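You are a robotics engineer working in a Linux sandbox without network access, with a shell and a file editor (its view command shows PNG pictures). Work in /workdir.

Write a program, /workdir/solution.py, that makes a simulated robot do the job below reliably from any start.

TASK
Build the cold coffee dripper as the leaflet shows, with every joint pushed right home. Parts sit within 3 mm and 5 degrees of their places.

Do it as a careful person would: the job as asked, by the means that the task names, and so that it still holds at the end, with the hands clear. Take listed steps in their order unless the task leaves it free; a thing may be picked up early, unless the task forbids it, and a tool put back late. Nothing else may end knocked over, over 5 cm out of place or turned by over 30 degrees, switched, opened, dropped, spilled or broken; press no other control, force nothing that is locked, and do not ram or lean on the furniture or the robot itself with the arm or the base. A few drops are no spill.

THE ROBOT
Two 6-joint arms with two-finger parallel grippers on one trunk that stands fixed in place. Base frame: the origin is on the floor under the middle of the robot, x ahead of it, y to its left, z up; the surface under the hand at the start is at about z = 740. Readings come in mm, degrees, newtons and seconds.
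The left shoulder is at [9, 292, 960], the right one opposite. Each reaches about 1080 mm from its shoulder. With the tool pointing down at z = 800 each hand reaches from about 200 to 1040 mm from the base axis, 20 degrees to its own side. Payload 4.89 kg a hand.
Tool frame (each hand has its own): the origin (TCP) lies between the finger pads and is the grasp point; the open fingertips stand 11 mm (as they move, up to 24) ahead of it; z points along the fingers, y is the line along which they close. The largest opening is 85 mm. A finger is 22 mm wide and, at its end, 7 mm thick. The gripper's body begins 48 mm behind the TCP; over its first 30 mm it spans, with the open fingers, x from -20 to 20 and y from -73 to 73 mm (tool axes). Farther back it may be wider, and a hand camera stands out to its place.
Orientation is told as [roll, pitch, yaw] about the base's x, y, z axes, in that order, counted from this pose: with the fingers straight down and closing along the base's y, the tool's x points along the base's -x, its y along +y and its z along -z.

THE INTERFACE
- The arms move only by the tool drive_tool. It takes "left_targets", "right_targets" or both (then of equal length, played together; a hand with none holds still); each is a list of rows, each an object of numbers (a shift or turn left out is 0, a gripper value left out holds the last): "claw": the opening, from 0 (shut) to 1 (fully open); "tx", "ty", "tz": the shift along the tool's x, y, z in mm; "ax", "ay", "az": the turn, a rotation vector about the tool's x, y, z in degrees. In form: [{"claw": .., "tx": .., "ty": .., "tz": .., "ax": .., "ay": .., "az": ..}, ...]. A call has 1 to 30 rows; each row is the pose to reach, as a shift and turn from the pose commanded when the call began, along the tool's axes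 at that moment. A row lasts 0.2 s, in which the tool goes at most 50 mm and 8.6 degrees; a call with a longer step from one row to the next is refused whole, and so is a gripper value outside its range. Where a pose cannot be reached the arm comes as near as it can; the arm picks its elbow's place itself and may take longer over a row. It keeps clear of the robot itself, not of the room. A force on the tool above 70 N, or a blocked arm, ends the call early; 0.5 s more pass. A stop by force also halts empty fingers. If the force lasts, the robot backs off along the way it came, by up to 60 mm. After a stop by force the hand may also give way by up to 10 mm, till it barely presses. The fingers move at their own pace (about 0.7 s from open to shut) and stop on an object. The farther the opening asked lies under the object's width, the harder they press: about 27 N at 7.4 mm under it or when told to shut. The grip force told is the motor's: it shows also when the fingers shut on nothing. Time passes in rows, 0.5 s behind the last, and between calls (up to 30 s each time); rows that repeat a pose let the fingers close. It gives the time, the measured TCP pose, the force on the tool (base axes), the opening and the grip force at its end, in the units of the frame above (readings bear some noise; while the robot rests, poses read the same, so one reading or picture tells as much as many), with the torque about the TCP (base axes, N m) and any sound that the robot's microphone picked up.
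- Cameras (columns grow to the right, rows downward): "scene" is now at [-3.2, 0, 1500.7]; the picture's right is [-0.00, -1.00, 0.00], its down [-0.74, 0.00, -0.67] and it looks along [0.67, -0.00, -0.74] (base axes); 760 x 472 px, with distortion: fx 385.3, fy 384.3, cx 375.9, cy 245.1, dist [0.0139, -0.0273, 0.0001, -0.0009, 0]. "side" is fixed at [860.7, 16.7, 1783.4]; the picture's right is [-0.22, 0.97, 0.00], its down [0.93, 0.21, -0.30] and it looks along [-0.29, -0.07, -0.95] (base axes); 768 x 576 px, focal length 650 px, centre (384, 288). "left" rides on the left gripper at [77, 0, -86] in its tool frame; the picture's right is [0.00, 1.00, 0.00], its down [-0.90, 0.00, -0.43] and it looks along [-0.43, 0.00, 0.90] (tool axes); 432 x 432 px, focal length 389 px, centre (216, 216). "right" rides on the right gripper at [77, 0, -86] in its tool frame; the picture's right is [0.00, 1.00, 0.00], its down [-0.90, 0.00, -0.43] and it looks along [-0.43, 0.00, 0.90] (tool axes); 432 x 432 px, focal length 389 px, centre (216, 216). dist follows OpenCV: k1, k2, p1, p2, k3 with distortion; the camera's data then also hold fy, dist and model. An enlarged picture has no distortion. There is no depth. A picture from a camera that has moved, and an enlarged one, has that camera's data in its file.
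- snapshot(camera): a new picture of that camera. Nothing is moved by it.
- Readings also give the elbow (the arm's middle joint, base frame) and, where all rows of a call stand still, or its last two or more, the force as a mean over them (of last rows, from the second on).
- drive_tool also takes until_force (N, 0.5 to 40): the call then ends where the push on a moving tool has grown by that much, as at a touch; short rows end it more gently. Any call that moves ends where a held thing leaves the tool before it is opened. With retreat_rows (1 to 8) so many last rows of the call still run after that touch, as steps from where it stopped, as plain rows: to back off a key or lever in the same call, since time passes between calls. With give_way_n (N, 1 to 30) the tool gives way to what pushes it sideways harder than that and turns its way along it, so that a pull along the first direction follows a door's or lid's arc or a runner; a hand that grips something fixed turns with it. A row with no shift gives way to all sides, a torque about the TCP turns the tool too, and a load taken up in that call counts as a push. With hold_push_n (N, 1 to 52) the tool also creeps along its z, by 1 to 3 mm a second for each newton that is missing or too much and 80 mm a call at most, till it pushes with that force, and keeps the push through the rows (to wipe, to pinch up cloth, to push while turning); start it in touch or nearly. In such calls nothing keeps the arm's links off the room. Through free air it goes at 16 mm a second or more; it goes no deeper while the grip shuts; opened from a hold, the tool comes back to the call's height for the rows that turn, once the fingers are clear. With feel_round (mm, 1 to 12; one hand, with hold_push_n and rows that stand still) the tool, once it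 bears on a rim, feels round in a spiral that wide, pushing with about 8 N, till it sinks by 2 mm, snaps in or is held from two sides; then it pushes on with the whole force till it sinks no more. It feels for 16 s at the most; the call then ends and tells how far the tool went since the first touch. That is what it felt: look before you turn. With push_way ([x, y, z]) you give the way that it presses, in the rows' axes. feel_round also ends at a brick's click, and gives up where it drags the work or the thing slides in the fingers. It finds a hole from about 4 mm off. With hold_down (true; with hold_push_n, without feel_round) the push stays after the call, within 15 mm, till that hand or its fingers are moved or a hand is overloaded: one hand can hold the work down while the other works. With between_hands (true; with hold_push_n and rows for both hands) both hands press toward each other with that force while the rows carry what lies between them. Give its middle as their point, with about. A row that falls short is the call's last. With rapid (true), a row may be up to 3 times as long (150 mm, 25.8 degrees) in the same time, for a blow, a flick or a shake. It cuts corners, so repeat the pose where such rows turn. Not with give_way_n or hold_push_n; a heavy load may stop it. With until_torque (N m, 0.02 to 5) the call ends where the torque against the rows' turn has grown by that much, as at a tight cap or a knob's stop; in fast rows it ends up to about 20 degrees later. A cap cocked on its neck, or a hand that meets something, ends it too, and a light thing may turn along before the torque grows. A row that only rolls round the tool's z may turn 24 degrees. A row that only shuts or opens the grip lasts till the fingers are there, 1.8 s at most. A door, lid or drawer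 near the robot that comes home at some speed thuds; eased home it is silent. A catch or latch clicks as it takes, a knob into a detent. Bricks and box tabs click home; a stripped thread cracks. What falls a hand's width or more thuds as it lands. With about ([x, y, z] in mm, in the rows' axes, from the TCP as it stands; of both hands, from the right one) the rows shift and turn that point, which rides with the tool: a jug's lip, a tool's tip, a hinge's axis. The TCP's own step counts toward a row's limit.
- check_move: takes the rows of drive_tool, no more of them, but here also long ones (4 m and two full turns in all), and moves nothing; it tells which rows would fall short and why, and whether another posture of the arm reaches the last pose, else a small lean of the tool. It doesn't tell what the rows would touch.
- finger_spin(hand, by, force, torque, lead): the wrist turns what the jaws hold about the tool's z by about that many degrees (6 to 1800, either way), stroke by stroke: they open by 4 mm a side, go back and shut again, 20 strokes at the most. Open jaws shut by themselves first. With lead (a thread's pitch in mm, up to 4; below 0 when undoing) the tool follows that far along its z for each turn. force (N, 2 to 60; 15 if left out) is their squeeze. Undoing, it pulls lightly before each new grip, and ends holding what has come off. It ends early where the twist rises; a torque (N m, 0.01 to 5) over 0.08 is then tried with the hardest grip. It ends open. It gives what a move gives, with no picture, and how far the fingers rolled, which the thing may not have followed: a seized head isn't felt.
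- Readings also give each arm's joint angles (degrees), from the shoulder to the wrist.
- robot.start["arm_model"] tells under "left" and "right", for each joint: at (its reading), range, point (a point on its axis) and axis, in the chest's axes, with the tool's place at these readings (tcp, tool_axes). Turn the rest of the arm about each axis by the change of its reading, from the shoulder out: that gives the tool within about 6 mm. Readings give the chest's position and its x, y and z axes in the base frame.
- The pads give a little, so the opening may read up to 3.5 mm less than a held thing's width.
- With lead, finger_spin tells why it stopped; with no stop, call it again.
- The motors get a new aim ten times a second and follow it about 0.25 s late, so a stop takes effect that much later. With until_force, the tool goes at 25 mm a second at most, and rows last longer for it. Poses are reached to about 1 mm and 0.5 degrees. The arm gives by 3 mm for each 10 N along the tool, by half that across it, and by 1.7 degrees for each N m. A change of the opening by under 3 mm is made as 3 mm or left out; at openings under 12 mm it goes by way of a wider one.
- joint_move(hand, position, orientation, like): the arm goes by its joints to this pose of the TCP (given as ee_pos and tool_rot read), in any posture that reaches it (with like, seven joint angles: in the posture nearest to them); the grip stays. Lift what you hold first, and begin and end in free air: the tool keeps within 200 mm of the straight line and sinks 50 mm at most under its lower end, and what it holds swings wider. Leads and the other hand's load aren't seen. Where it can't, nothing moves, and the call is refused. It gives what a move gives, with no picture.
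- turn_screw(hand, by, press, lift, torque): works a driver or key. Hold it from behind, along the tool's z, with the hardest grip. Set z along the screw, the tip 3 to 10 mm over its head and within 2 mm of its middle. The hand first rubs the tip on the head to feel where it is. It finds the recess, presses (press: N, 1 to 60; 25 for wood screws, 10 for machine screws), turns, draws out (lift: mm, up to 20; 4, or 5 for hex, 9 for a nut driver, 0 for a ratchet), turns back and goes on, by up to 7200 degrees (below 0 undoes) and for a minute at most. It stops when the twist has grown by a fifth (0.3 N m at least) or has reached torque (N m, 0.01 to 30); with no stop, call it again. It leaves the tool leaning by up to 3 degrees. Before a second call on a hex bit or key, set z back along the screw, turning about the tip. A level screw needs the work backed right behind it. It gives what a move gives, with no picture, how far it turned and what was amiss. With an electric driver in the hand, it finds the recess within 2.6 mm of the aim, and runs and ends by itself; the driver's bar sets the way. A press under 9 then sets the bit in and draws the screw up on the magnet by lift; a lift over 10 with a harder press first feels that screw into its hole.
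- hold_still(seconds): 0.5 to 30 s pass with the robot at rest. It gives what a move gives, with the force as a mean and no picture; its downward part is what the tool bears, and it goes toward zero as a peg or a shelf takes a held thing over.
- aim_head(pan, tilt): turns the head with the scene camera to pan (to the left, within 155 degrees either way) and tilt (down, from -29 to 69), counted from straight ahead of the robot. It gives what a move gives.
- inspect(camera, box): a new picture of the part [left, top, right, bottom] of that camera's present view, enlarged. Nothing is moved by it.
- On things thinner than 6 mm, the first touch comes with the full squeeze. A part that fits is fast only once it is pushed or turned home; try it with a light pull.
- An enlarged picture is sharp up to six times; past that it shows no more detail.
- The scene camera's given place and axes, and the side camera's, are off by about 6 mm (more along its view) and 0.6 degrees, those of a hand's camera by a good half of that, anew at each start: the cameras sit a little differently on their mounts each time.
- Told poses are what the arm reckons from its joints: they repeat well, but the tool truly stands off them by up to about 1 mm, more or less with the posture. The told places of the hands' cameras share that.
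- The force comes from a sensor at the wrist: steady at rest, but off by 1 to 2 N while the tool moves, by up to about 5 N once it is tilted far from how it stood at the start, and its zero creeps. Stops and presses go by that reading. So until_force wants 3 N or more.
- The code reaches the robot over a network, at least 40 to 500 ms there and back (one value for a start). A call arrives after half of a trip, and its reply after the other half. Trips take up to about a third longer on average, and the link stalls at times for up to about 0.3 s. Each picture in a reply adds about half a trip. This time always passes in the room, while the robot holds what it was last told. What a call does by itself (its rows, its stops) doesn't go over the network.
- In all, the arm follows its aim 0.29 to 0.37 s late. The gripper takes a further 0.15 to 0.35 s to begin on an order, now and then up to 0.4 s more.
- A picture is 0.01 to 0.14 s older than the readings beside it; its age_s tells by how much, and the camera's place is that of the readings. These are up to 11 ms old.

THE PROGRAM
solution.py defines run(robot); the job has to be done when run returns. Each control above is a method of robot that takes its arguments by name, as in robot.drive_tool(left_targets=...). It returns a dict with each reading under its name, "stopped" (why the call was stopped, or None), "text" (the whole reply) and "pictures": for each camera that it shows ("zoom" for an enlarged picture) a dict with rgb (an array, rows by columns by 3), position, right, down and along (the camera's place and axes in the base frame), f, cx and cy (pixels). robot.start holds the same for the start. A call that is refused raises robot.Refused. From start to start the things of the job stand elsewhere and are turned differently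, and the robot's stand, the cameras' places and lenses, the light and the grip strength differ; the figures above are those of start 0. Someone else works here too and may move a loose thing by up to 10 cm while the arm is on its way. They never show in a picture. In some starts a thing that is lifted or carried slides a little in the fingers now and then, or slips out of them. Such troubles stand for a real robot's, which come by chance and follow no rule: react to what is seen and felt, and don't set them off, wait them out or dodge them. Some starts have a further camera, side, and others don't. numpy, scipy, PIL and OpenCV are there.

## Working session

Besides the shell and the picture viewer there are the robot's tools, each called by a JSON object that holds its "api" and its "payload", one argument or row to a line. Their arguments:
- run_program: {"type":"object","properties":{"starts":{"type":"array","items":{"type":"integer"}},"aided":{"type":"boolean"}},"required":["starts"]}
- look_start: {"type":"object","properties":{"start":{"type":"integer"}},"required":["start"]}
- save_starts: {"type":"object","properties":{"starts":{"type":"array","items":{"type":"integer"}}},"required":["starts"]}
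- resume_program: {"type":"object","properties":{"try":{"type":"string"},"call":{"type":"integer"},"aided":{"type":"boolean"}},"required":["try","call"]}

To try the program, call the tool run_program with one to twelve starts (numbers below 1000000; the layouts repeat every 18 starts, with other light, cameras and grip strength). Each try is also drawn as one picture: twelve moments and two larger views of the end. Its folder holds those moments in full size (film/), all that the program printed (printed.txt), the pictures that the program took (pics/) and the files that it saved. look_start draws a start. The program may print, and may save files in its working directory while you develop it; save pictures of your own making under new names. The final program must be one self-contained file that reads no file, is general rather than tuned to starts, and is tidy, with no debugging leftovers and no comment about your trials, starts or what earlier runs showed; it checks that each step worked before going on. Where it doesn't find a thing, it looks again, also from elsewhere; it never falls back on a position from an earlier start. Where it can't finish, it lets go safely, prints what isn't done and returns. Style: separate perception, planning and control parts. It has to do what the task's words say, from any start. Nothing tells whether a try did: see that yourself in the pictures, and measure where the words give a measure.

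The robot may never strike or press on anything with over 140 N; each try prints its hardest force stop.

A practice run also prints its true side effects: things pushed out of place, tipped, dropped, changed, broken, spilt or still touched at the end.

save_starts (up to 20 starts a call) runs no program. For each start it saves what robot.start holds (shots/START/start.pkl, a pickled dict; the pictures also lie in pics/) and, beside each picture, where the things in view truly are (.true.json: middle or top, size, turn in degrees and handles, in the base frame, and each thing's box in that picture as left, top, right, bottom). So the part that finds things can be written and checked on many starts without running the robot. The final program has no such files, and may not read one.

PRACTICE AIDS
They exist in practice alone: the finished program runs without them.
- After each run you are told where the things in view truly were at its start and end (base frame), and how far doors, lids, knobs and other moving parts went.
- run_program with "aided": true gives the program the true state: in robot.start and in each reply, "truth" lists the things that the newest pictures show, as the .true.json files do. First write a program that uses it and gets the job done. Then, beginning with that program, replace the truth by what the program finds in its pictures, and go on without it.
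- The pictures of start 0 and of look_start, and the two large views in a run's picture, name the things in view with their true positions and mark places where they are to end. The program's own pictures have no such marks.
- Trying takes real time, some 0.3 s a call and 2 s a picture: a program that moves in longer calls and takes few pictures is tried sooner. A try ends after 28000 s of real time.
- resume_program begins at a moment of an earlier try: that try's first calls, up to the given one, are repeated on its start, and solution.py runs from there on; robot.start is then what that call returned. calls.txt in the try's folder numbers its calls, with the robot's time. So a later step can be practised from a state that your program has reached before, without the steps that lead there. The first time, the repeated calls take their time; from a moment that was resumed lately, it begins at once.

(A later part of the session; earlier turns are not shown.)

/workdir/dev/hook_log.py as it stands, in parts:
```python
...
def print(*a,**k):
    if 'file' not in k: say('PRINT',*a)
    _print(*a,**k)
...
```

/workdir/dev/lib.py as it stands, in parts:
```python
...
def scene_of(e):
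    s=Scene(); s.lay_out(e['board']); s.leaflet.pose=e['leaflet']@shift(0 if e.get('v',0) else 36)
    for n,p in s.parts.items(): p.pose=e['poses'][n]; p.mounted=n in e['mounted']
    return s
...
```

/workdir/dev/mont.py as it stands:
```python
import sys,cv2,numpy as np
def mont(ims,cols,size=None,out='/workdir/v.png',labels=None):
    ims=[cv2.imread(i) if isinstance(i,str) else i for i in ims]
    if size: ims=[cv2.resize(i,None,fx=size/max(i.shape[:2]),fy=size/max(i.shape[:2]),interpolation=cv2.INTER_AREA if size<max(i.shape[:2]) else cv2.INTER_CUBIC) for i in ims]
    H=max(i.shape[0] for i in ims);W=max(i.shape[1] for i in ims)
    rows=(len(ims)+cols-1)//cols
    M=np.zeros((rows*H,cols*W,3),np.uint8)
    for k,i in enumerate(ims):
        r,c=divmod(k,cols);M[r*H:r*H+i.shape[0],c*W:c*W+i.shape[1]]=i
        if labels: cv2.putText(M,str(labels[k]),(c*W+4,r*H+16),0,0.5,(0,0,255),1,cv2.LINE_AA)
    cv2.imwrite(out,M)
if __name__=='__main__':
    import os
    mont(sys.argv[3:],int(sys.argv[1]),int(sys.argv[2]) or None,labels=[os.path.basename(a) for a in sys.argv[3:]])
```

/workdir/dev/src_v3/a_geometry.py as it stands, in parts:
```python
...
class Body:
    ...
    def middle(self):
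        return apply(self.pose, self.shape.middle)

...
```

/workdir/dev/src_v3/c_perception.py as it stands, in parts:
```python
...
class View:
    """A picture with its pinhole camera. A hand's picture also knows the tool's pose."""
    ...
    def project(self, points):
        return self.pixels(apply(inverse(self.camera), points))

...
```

```bash
cd /workdir && awk '$1>1180 && $1<1700' runs/019_start21/log.txt | grep -v "find check" | cut -c1-170 | grep -i "lid\|DROP\|survey" | head -30; echo; awk '$1>370 && $1<760' runs/019_start23/log.txt | grep -v "find check" | cut -c1-190 | head -60
```

```text
1198.9 c545 slide slid 0.93 fast 0.93 [-0.1  0.1  0.5  0.  -0.4 -0. ]
1198.9 c545 held narrow plank w 57.9 sup 0.93 slid [ 0.1  0.   0.1  0.  -0.  -0. ]
1296.9 c592 slide slid 0.78 fast 0.77 [-0.   0.   0.5  0.1 -0.   0. ]
1296.9 c592 held tank w 57.3 sup 0.77 slid [ 0.2  0.   0.   0.1 -0.1  0. ]
1353.6 c618 measure lid 0.91 at [ 502.9 -123.8  762.1] tilt 20.1 err [-0.1  0.2  1.1] true tilt 20 moved [ 0.3 -0.1 -0.2]
1353.6 c618 plan lid R cost 3.5 lean 0 w 18 tooltilt 20 open 45
1358.8 c621 recheck lid 0.89 at [ 502.4 -123.9  762.1] tilt 20.1 err [-0.6  0.1  1.1] true tilt 20 moved [-0.6 -0.1 -0. ]
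1364.0 c624 recheck lid 0.87 at [ 502.5 -123.9  762.1] tilt 20.1 err [-0.5  0.1  1.1] true tilt 20 moved [ 0.1 -0.  -0. ]
1366.1 c625 gripped lid 18.0 37.9 [ 0.4 -0.2 -0.1]
1371.7 c627 DROP lid near [-28.7 -24.2  63.3]
1379.2 c632 PRINT Trouble with the lid: it slipped out of the fingers.
1429.8 c657 survey 
1438.7 c661 measure lid 0.57 at [ 651.2   -1.4 1026.8] tilt 6.3 err [178.2  -0.4 273.8] true tilt 0 moved [-0.1 -0.1 -5.2]
1438.7 c661 find usual_attitudes lid 0.39 at [ 735.8 -242.9  766.7] tilt 15.5 err [ 262.8 -241.9   13.7] true tilt 0
1438.7 c661 find all_attitudes lid 0.39 at [760.7 251.7 766.1] tilt 129.5 err [287.7 252.7  13.1] true tilt 0
1506.8 c685 survey 
1506.8 c685 find usual_attitudes lid 0.37 at [ 736.1 -244.   765.5] tilt 10.1 err [ 263.1 -243.    12.5] true tilt 0
1506.8 c685 find all_attitudes lid 0.38 at [760.3 255.2 766.5] tilt 137.3 err [287.3 256.2  13.5] true tilt 0
1599.2 c720 survey 
1599.2 c720 find usual_attitudes lid 0.40 at [760.8 251.4 763.7] tilt 13.3 err [287.8 252.4  10.7] true tilt 0
1599.2 c720 find all_attitudes lid 0.39 at [760.6 251.5 764.4] tilt 13.5 err [287.6 252.5  11.4] true tilt 0
1633.3 c724 measure lid 0.55 at [ 651.3   -0.9 1026.2] tilt 6.1 err [178.3   0.1 273.2] true tilt 0 moved [ 0.   0.4 -5.9]
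1633.3 c724 PRINT Trouble with the lid: it is nowhere to be seen.
1688.1 c749 survey 
1697.0 c753 measure lid 0.56 at [ 651.5   -2.  1027.3] tilt 6.8 err [178.5  -1.  274.3] true tilt 0 moved [ 0.1 -0.8 -4.7]
1697.0 c753 find usual_attitudes lid 0.33 at [ 734.6 -243.8  766.2] tilt 7.5 err [ 261.6 -242.8   13.2] true tilt 0
1697.0 c753 find all_attitudes lid 0.37 at [759.8 255.7 762.7] tilt 149.9 err [286.8 256.7   9.7] true tilt 0

 371.2 c170 gripped left tall upright 56.0 37.2 [-0.9 -0.2  0.6]
 376.5 c173 slide slid 0.84 fast 0.82 [ 0.3 -0.3 -0.6 -0.3  0.  -0. ]
 376.5 c173 held left tall upright w 56.0 sup 0.82 slid [-0.2 -0.2 -0.1 -0.2  0.2  0. ]
 376.5 c173 align 0.90 [ 0.1 -0.5  0. ] yaw -0.0
 378.9 c174 hover left tall upright off [-0.3  0.6 25.9] [-0.1  0.4  0.1] F [ 0.2  0.  -0.8] w 56.0 | 
 382.1 c175 touch left tall upright off [0.3 0.5 7.7] [-0.  -0.   0.1] F [ 0.1  0.2 -2. ] w 56.0 | 
 384.5 c176 push left tall upright off [ 0.2  0.4 -0.3] [-0.  -0.1  0.1] F [-5.9  1.9 21.7] w 56.0 | 
 386.4 c177 opened at [700.2 146.  854.8] w 70.9 F [-0.5  0.2  0.3]
 396.9 c183 align 0.85 [-0.1  0.1 -0.4] yaw 0.0
 396.9 c183 tower left tall upright 0.83 off [ 0.3  0.4  0.4  0.4 -0.   0.6] at [700.  146.4 816.4] tilt 0.4 err [-0.   0.4  0.4] true tilt 0
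 407.7 c187 felt left tall upright off [-0.3 -0.3 -0.5] [-0.   0.1  0.1] F [-0.2 -0.2  0.9] w 0.0 | 
 410.2 c188 pressed left tall upright off [-0.4 -0.5 -0.8] [-0.6  0.1  0.1] F [-10.7   2.2  49.1] w 0.0 | 
 422.0 c195 align 0.79 [0.  0.1 0.1] yaw 0.0
 422.0 c195 tower left tall upright 0.84 off [ 0.2 -0.1  0.3  0.1 -0.1 -0.1] at [699.8 146.3 816.5] tilt 0.1 err [-0.2  0.3  0.5] true tilt 0
 430.3 c199 measure wide plank 0.97 at [860.4 241.6 756.2] tilt 0.2 err [ 0.4 -0.4  0.2] true tilt 0 moved [ 1.5  0.8 -1.7]
 430.3 c199 plan wide plank L cost 3.7 lean 0 w 58 tooltilt 0 open 85
 439.2 c202 recheck wide plank 0.94 at [860.4 241.6 756.4] tilt 0.2 err [ 0.4 -0.4  0.4] true tilt 0 moved [-0.  0. -0.]
 444.2 c205 recheck wide plank 0.97 at [860.  241.6 756.4] tilt 0.2 err [ 0.  -0.4  0.4] true tilt 0 moved [-0.3  0.  -0.1]
 446.9 c206 gripped wide plank 58.0 36.7 [-0.3  0.4  0.3]
 452.3 c209 slide slid 0.95 fast 0.95 [-0.  -0.2  0.2  0.  -0.2  0. ]
 452.3 c209 held wide plank w 58.0 sup 0.95 slid [ 0.  -0.2  0.1  0.  -0.1  0. ]
 452.3 c209 align 0.83 [-0.1 -0.2 -0. ] yaw -0.0
 454.5 c210 hover wide plank off [ 0.1  0.2 25.9] [ 0.3 -0.1  0. ] F [-0.1  0.1 -0.1] w 58.0 | 
 456.4 c211 DROP wide plank low [-0.   0.  16.1]
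 462.8 c215 touch wide plank off [ 0.1  0.1 16.4] [-0.2 -0.1  0. ] F [-0.5  0.7 -0.1] w 58.0 | 
 465.2 c216 push wide plank off [ 0.5 -0.7 13.1] [-0.1  0.2  0.2] F [-4.7 -0.4 21.8] w 58.0 | 
 465.2 c217 slide slid 0.95 fast 0.82 [-0.1 -0.1  1.4  0.1 -0.4 -0. ]
 465.2 c217 held wide plank w 58.0 sup 0.95 slid [-0.1 -0.1  1.4  0.1 -0.4 -0. ]
 482.9 c218 push wide plank off [ 2.4 -1.6 11. ] [0.1 0.4 1.1] F [-0.4 -0.6  7.4] w 58.0 | the left tool went since the first touch: [1.8, -1.0, -1.9]
 482.9 c219 slide slid 0.92 fast 0.88 [-0.5  0.  -0.1  0.1  1.6 -0.1]
 482.9 c219 held wide plank w 58.0 sup 0.92 slid [-0.5  0.  -0.1  0.1  1.6 -0.1]
 486.8 c222 slide slid 0.95 fast 0.17 [-6.7 -0.   3.9 -0.1 27.  -0. ]
 486.8 c222 held wide plank w 58.0 sup 0.95 slid [-6.7 -0.   3.9 -0.1 27.  -0. ]
 490.2 c224 slide slid 0.92 fast 0.90 [-0.2  0.   0.4  0.1  0.   0. ]
 490.2 c224 held wide plank w 58.0 sup 0.90 slid [-0.1 -0.   0.1  0.   0.1  0. ]
 490.2 c224 align 0.77 [ 0.9 -3.2  0. ] yaw -0.0
 492.4 c225 hover wide plank off [-0.9  0.3 23.8] [-0.  -0.2  0.2] F [0.3 0.3 0.7] w 58.0 | 
 495.1 c226 touch wide plank off [-0.5  0.4 10.8] [0.  0.2 0.1] F [0.4 0.4 0.9] w 58.0 | 
 497.6 c227 push wide plank off [ 0.2 -0.3  8.4] [-0.  -0.4  0. ] F [-3.3 -0.4 20.8] w 58.0 | 
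 499.4 c228 opened at [699.   86.6 892.4] w 72.0 F [ 0.2 -0.4  0.7]
 509.0 c234 align 0.60 [ 0.   1.9 -0.6] yaw 0.1
 509.0 c234 tower wide plank 0.77 off [ 0.7 -1.8  9.9  1.8  0.8 -0.1] at [698.6  77.6 876.2] tilt 1.9 err [ 0.6 -0.4  0.2] true tilt 2
 519.4 c238 felt wide plank off [-0.2 -0.1 -1.8] [ 0.1 -0.1  0.1] F [-1.1 -0.1  1.7] w 0.0 | 
 521.8 c239 pressed wide plank off [-0.4 -1.8 -9.5] [-0.6  0.3  0.1] F [-9.6 -1.5 47.9] w 0.0 | 
 531.2 c244 felt wide plank off [-0.6 -0.   1.8] [-0.   0.2  0.2] F [ 0.  -0.6  0.5] w 0.0 | 
 533.7 c245 pressed wide plank off [ 0.1 -0.1  1. ] [-0.6  1.1 -0. ] F [-10.5   1.6  47.8] w 0.0 | 
 544.0 c250 felt wide plank off [ 0.2  0.1 -8.9] [0.1 0.  0.1] F [-0.4 -0.4  1.1] w 0.0 | 
 546.5 c251 pressed wide plank off [ 0.4 -2.1 -9.9] [-0.5  0.5 -0. ] F [-9.2 -2.  47.8] w 0.0 | 
 557.5 c258 align 0.67 [-0.9  1.3  0.5] yaw -0.3
 557.5 c258 tower wide plank 0.95 off [ 0.2 -2.1  5.4  5.2  0.5  0.1] at [697.4  78.3 872.1] tilt 5.2 err [0.4 0.3 0.1] true tilt 5
 568.6 c262 felt wide plank off [ 0.5 -0.1 -5. ] [-0.1  0.2 -0.1] F [-0.8 -0.1  1.5] w 0.0 | 
 571.1 c263 pressed wide plank off [ 0.6 -2.2 -5.8] [-0.7  0.7 -0.2] F [-9.8 -1.3 47.6] w 0.0 | 
 580.1 c268 felt wide plank off [0.9 0.3 6.1] [ 0.3 -0.  -0.1] F [-0.7 -0.3  1. ] w 0.0 | 
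 582.5 c269 pressed wide plank off [0.8 0.2 5. ] [-0.7  0.8  0.2] F [-9.6  1.8 48. ] w 0.0 | 
 592.1 c274 felt wide plank off [ 0.8  0.  -5.1] [ 0.   0.3 -0.1] F [-0.2 -0.3  1.2] w 0.0 | 
 594.6 c275 pressed wide plank off [ 1.3 -2.  -6. ] [-0.7  0.8 -0.2] F [-9.4 -1.7 48.2] w 0.0 | 
 605.8 c282 align 0.76 [ 0.1 -0.2 -1.1] yaw 0.1
 605.8 c282 tower wide plank 0.90 off [-0.1 -2.   6.4  5.1  0.4 -0.1] at [697.2  78.3 871.9] tilt 5.1 err [ 0.2  0.3 -0.1] true tilt 5
 616.8 c286 felt wide plank off [-0.4  0.2 -5.2] [-0.1  0.1  0.2] F [ 0.6 -0.2  0.9] w 0.0 | 
 619.2 c287 pressed wide plank off [-0.2 -1.9 -5.7] [-0.7  0.6  0.1] F [-9.4 -1.4 48.1] w 0.0 | 
```

View /workdir/runs/019_start23/film.png

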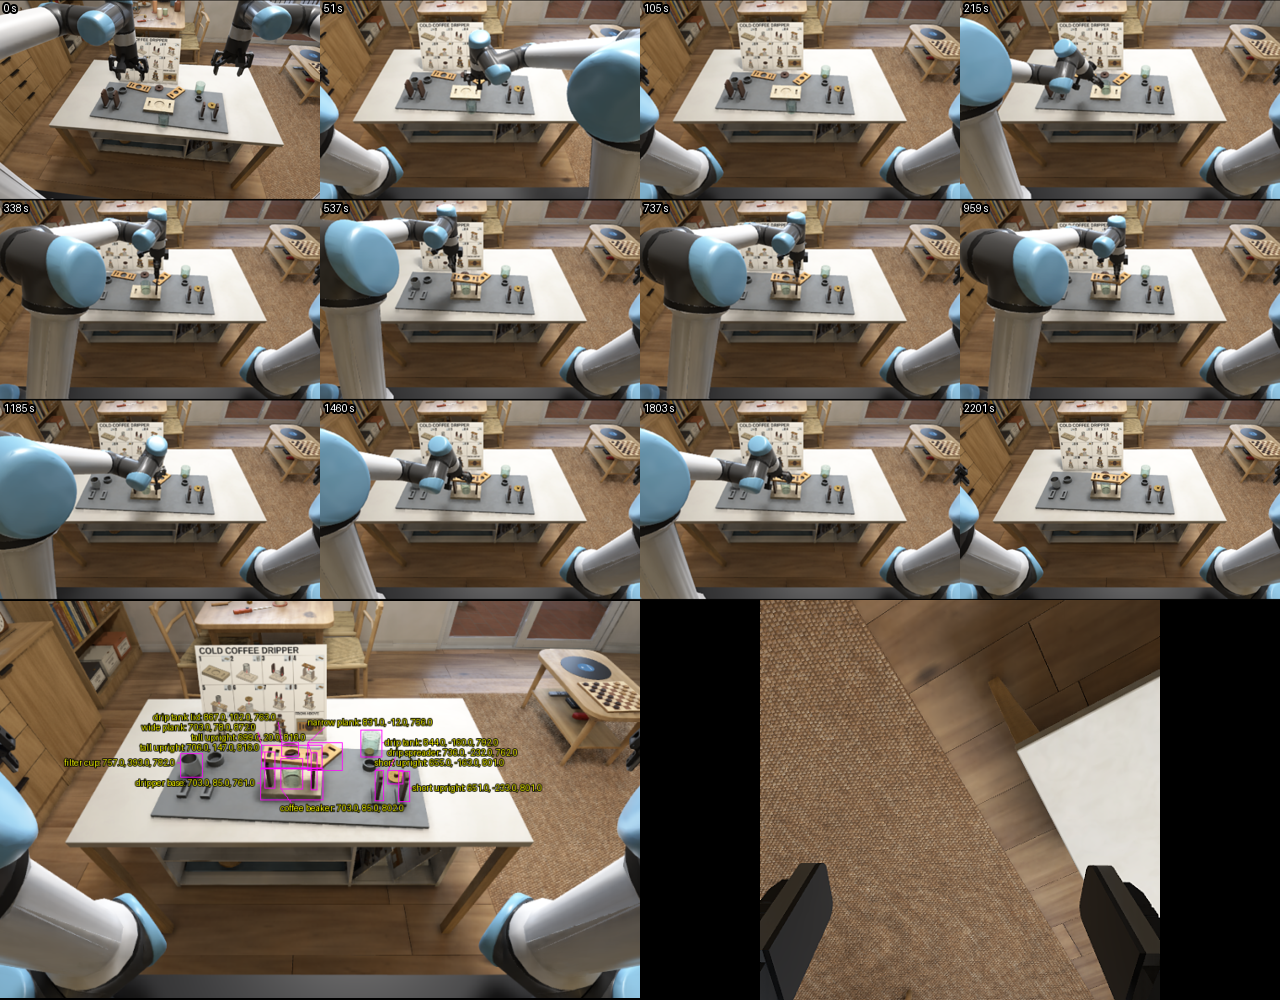

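```bash
cd /workdir && grep -n "right tall" runs/019_start23/log.txt | grep -v "find check" | cut -c1-190 | head -30; cat > dev/t33.py <<'E'
import pickle,sys
L=pickle.load(open(f'/workdir/runs/{sys.argv[1]}/log.pkl','rb')); last=None
for e in L:
    if e['truth'] and float(sys.argv[2])<e['t']<float(sys.argv[3]):
        r=[(t['centre'],t['tilt']) for t in e['truth'] if t['name'] in sys.argv[4:]]
        if r!=last: print(e['t'],e['kind'],r)
        last=r
E
python3 dev/t33.py 019_start23 280 560 "tall upright" "wide plank"
```

```text
37: 250.1 c109 measure right tall upright 0.93 at [680.  336.5 808. ] tilt 0.2 err [-0.   0.5  1. ] true tilt 0 moved [-0.8  0.4  0.5]
38: 250.1 c109 plan right tall upright L cost 3.0 lean 0 w 56 tooltilt 0 open 83
39: 256.7 c112 recheck right tall upright 0.90 at [680.3 336.4 807.9] tilt 0.3 err [0.3 0.4 0.9] true tilt 0 moved [ 0.2 -0.1 -0. ]
40: 261.7 c115 recheck right tall upright 0.90 at [680.6 336.4 807.8] tilt 0.3 err [0.6 0.4 0.8] true tilt 0 moved [ 0.4  0.1 -0.1]
41: 264.4 c116 gripped right tall upright 56.0 37.0 [ 0.1 -0.7  0.7]
43: 270.1 c119 held right tall upright w 56.0 sup 0.83 slid [-0.1 -0.2  0.  -0.   0.1 -0. ]
45: 272.1 c120 DROP right tall upright low [ 0.   0.  25.5]
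46: 277.8 c124 hover right tall upright off [ 0.2 -0.3 25.9] [-0.1  0.1  0.1] F [-1.   0.1  0.2] w 56.0 | 
47: 279.4 c125 touch right tall upright off [ 0.3 -0.6 24.7] [-0.1  0.1  0. ] F [-0.5  0.1 -0.4] w 56.0 | 
48: 281.9 c126 push right tall upright off [ 0.6 -1.  23. ] [ 0.3  0.6 -0. ] F [-2.   0.9 20.6] w 56.0 | 
50: 281.9 c127 held right tall upright w 56.0 sup 0.77 slid [ 8.9  0.1 17.8 -0.4 -7.5 -0.1]
53: 294.4 c134 tower right tall upright 0.87 off [0.1 0.3 5.4 5.4 0.4 0.1] at [693.   17.8 821.2] tilt 5.5 err [ 0.  -0.2  0.2] true tilt 6
54: 306.0 c138 felt right tall upright off [ 0.  -0.2 -0.2] [-0.1 -0.1  0.2] F [-1.  -0.1  1.3] w 0.0 | 
55: 308.5 c139 pressed right tall upright off [ 1.6 -0.  -1.4] [-1.  -0.   0.2] F [-4.9  4.  46.8] w 0.0 | 
57: 320.3 c146 tower right tall upright 0.88 off [ 0.2  0.1  3.5  4.4  0.6 -1.2] at [693.1  18.3 819.6] tilt 4.5 err [ 0.1 -0.7  0.6] true tilt 4
58: 330.9 c150 felt right tall upright off [-0.3 -0.1 -0. ] [ 0.1 -0.  -0.2] F [-0.8  0.6  0.6] w 0.0 | 
59: 333.3 c151 pressed right tall upright off [ 0.9  0.4 -1.5] [-0.5  0.3 -0.2] F [-7.3  6.  46. ] w 0.0 | 
61: 345.0 c158 tower right tall upright 0.86 off [ 0.1  0.2  1.2  3.4  1.  -1.1] at [693.8  19.8 817.4] tilt 3.6 err [ 0.8 -0.2  0.4] true tilt 3
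281.9 push [([693.0, 17.0, 821.0], 6), ([684.0, 406.0, 807.0], 0), ([860.0, 242.0, 756.0], 0)]
284.5 opened [([693.0, 18.0, 821.0], 6), ([684.0, 406.0, 807.0], 0), ([860.0, 242.0, 756.0], 0)]
308.5 pressed [([694.0, 18.0, 820.0], 6), ([684.0, 406.0, 807.0], 0), ([860.0, 242.0, 756.0], 0)]
320.3 align [([693.0, 19.0, 819.0], 4), ([684.0, 406.0, 807.0], 0), ([860.0, 242.0, 756.0], 0)]
333.3 pressed [([694.0, 19.0, 818.0], 4), ([684.0, 406.0, 807.0], 0), ([860.0, 242.0, 756.0], 0)]
345.0 align [([693.0, 20.0, 817.0], 3), ([684.0, 406.0, 807.0], 0), ([860.0, 242.0, 756.0], 0)]
371.2 gripped [([693.0, 20.0, 817.0], 3), ([685.0, 406.0, 807.0], 0), ([860.0, 242.0, 756.0], 0)]
376.5 slide [([693.0, 20.0, 817.0], 3), ([699.0, 146.0, 866.0], 0), ([860.0, 242.0, 756.0], 0)]
378.9 hover [([693.0, 20.0, 817.0], 3), ([699.0, 146.0, 842.0], 0), ([860.0, 242.0, 756.0], 0)]
382.1 touch [([693.0, 20.0, 817.0], 3), ([700.0, 146.0, 824.0], 0), ([860.0, 242.0, 756.0], 0)]
384.5 push [([693.0, 20.0, 817.0], 3), ([700.0, 146.0, 816.0], 0), ([860.0, 242.0, 756.0], 0)]
410.2 pressed [([694.0, 20.0, 817.0], 3), ([700.0, 146.0, 816.0], 0), ([860.0, 242.0, 756.0], 0)]
452.3 slide [([694.0, 20.0, 817.0], 3), ([700.0, 146.0, 816.0], 0), ([697.0, 81.0, 915.0], 0)]
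454.5 hover [([694.0, 20.0, 817.0], 3), ([700.0, 146.0, 816.0], 0), ([697.0, 81.0, 892.0], 0)]
462.8 touch [([694.0, 20.0, 817.0], 3), ([700.0, 146.0, 816.0], 0), ([697.0, 81.0, 878.0], 1)]
465.2 push [([693.0, 20.0, 817.0], 4), ([700.0, 146.0, 816.0], 1), ([698.0, 80.0, 878.0], 0)]
482.9 push [([694.0, 20.0, 817.0], 3), ([701.0, 146.0, 816.0], 1), ([699.0, 79.0, 876.0], 2)]
486.8 slide [([693.0, 17.0, 817.0], 6), ([700.0, 145.0, 816.0], 2), ([697.0, 82.0, 913.0], 26)]
490.2 slide [([693.0, 19.0, 817.0], 4), ([700.0, 145.0, 816.0], 2), ([697.0, 81.0, 914.0], 0)]
492.4 hover [([693.0, 19.0, 817.0], 4), ([700.0, 145.0, 816.0], 2), ([698.0, 78.0, 890.0], 0)]
495.1 touch [([693.0, 20.0, 817.0], 3), ([700.0, 145.0, 816.0], 2), ([698.0, 79.0, 877.0], 1)]
497.6 push [([694.0, 20.0, 817.0], 4), ([700.0, 145.0, 816.0], 2), ([698.0, 78.0, 876.0], 2)]
521.8 pressed [([694.0, 19.0, 816.0], 5), ([700.0, 144.0, 816.0], 2), ([699.0, 76.0, 872.0], 5)]
531.2 felt [([693.0, 20.0, 816.0], 4), ([700.0, 145.0, 816.0], 2), ([698.0, 78.0, 872.0], 5)]
533.7 pressed [([694.0, 20.0, 816.0], 4), ([701.0, 145.0, 816.0], 2), ([698.0, 78.0, 872.0], 5)]
544.0 felt [([693.0, 20.0, 816.0], 3), ([700.0, 145.0, 816.0], 1), ([698.0, 78.0, 872.0], 5)]
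546.5 pressed [([694.0, 19.0, 816.0], 4), ([700.0, 145.0, 816.0], 2), ([698.0, 77.0, 872.0], 5)]
557.5 align [([693.0, 20.0, 816.0], 3), ([700.0, 145.0, 816.0], 1), ([697.0, 78.0, 872.0], 5)]
```

```bash
cd /workdir && grep -h " tower .*upright" runs/01[238]_*/log.txt | python3 -c "
import sys,re,numpy as np
A=np.array([[float(x) for x in re.findall(r'-?\d+\.\d*',l.split('off')[1].split(']')[0])] for l in sys.stdin])
print(len(A)); print(np.percentile(np.abs(A),[50,90,97,100],axis=0).round(1))"; awk '$1>965 && $1<1135' runs/019_start19/log.txt | grep -v "find check\| slide " | cut -c1-170
cat > dev/t34.py <<'E'
exec(open('/workdir/dev/lib.py').read())
ims=[]
for run in ('019_start21','019_start20','019_start23','018_start26'):
    L=pickle.load(open(f'/workdir/runs/{run}/log.pkl','rb')); e=next(e for e in L if e['kind']=='survey'); s=scene_of(e)
    fs=sorted(glob.glob(f'runs/{run}/pics/*_scene.json')); J=json.load(open(fs[1])); img=cv2.imread(fs[1][:-4]+'png')
    d0=e['views'][0]['camera']
    v=View(dict(rgb=cv2.resize(img[...,::-1],None,fx=2,fy=2),f=J['f']*2,cx=J['cx']*2,cy=J['cy']*2),d0); im=v.rgb[...,::-1].copy()
    for c,(x0,x1,y) in (((0,0,255),(-205,300,580)),((0,255,0),(-240,400,620))):
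        P=np.array([(x0,-y),(x1,-y),(x1,y),(x0,y)])+s.board.middle[:2]
        cv2.polylines(im,[v.project(np.c_[P,[740]*4]).astype(np.int32)],True,c,1)
    ims.append(im[200:720,250:1250])
cv2.imwrite('v.png',np.vstack([np.hstack(ims[:2]),np.hstack(ims[2:])]))
E
OMP_NUM_THREADS=1 python3 dev/t34.py
```

```text
112
[[0.1 0.4 0.3 0.2 0.1 0.5]
 [0.3 0.9 0.8 0.5 0.2 1. ]
 [0.4 1.1 1.9 0.7 0.3 1.2]
 [0.8 1.4 3.6 1.  0.8 1.5]]
 966.6 c512 held tank w 57.7 sup 0.84 slid [-0.4  0.2  1.1  0.4 -0.1 -0. ]
 966.6 c512 align 0.94 [-0.3 -0.4 -0. ] yaw -0.0
 968.2 c513 DROP tank hover [ 0.3  0.1 33.6]
 975.6 c518 slip at [ 543.1   96.7 1045.2] w 5.7 F [-1.7  3.3  0.5]
 975.6 c518 hover tank off [-0.5  1.  33.4] [-0.5  0.1  0.1] F [-1.7  3.3  0.5] w 5.7 | 
 977.1 c519 touch tank off [-1.   1.7 31.4] [-1.  -0.   0.2] F [-1.2  2.7 -0.2] w 5.2 | 
 979.5 c520 push tank off [-0.7  2.4 26.6] [-0.4 -0.6  0.3] F [-3.1  6.2 20.6] w 4.7 | 
 979.5 c521 held tank w 4.7 sup 0.28 slid [20.   0.7 39.9 -0.5 12.6  0.1]
 996.9 c522 push tank off [-1.1  2.4 26.9] [-0.1 -0.3  1.3] F [-2.6  4.   7.5] w 4.7 | the right tool went since the first touch: [0.2, 0.3, 0.6]
 996.9 c523 held tank w 4.7 sup 0.28 slid [19.7  0.3 37.7 -0.3  8.9  0. ]
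1001.3 c527 held tank w 4.7 sup 0.29 slid [18.1  0.1 32.7  0.  16.7  0. ]
1003.3 c529 held tank w 4.7 sup 0.26 slid [21.1  0.3 39.9 -0.1  5.9  0. ]
1005.3 c531 held tank w 4.7 sup 0.26 slid [20.7  0.3 30.3 -0.1 -0.5  0.1]
1007.2 c533 held tank w 4.7 sup 0.29 slid [21.1  0.2 29.6 -0.  -0.   0.1]
1007.2 c533 PRINT Trouble with the tank: it cannot be made out in the fingers.
1011.7 c535 held tank w 4.7 sup 0.21 slid [-21.   -0.1  37.7   0.  -27.8   0. ]
1016.7 c538 opened at [ 706.1 -146.8  846.7] w 18.7 F [0.2 0.1 0.2]
1026.8 c544 measure tank 0.89 at [ 699.9 -171.4  791.9] tilt 0.1 err [-0.1 -0.4 -0.1] true tilt 0 moved [ -7.1 -24.8 -26.3]
1040.3 c548 measure tank 0.90 at [ 700.1 -171.2  791.8] tilt 0.2 err [ 0.1 -0.2 -0.2] true tilt 0 moved [ 0.3  0.3 -0.8]
1040.3 c548 plan tank R cost 3.1 lean 0 w 58 tooltilt 0 open 85
1044.2 c550 recheck tank 0.90 at [ 699.9 -171.4  792.4] tilt 0.3 err [-0.1 -0.4  0.4] true tilt 0 moved [-0.2 -0.3 -0.2]
1048.9 c553 recheck tank 0.87 at [ 699.9 -171.3  792.3] tilt 0.2 err [-0.1 -0.3  0.3] true tilt 0 moved [-0.1  0.1 -0.4]
1051.2 c554 gripped tank 57.2 37.5 [-0.1  0.2  0.7]
1057.2 c557 held tank w 57.2 sup 0.83 slid [ 0.2  0.1  0.2 -0.   0.1  0. ]
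1057.2 c557 align 0.20 [0.6 2.2 0. ] yaw 0.0
1062.7 c559 relocate 0.69 here 0.75 [ 1.  -0.6 -0.4  0.  -0.  -0.3]
1069.0 c561 held tank w 57.2 sup 0.82 slid [-0.1  0.   0.1 -0.   0.   0. ]
1069.0 c561 align 0.22 [0.4 2.2 0. ] yaw -0.0
1071.1 c562 hover tank off [ 0.2  0.2 26.6] [-0.2 -0.2 -0. ] F [ 0.1  0.  -0.2] w 57.2 | 
1072.9 c563 touch tank off [-0.   0.2 22.1] [-0.3 -0.2 -0. ] F [0.6 0.3 1.7] w 57.2 | 
1075.2 c564 push tank off [ 0.5  0.5 19.4] [-1.1 -0.4 -0. ] F [-0.7 -1.  20.6] w 57.2 | 
1075.2 c565 held tank w 57.2 sup 0.80 slid [-0.7 -0.2 -0.2 -0.5  2.   0. ]
1084.2 c566 push tank off [-1.   4.2 10.2] [ 1.1 -0.8 -0. ] F [ 0.1 -0.3  2.5] w 56.7 | the right tool went since the first touch: [-1.5, 3.5, -9.3] stopped in row 8 (rig
1084.2 c567 held tank w 56.7 sup 0.83 slid [-0.7 -0.  -1.3 -0.2  2.1  0. ]
1087.8 c570 held tank w 56.7 sup 0.83 slid [-0.1 -0.   0.  -0.1 -0.   0. ]
1087.8 c570 align 0.95 [0.2 1.3 0.1] yaw 0.1
1089.7 c571 hover tank off [ 0.4 -0.  26.2] [-0.   0.   0.1] F [0.3 0.1 0.2] w 56.7 | 
1092.9 c572 touch tank off [0.6 0.2 7.4] [-0.  -0.1  0.2] F [ 0.4  0.1 -1.2] w 56.7 | 
1095.2 c573 push tank off [ 0.5  0.4 -0.4] [-0.  -0.3  0.1] F [-1.2  0.3 19.5] w 56.7 | 
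1097.4 c574 opened at [ 544.    98.2 1009.2] w 71.5 F [-0.2  1.   1. ]
1106.6 c580 align 0.90 [0.2 0.1 0.3] yaw -0.0
1106.6 c580 tower tank 0.86 off [ 0.5  0.3 -0.6  0.  -0.3] at [545.1  97.8 983.1] tilt 0.3 err [ 0.1 -0.2 -0.9] true tilt 0
1117.4 c584 felt tank off [0.1 0.1 1. ] [ 0.   0.1 -0.1] F [0.  0.3 1.6] w 0.0 | 
1119.7 c585 pressed tank off [ 0.2  0.9 -0. ] [-0.  -0.5 -0.1] F [-1.4 -1.3 47.2] w 0.0 | 
1131.9 c592 align 0.96 [ 0.1 -0.3 -0.4] yaw -0.1
1131.9 c592 tower tank 0.85 off [ 0.3  0.1 -0.6  0.  -0.3] at [545.   97.3 982.7] tilt 0.3 err [ 0.   0.3 -0.3] true tilt 0
```

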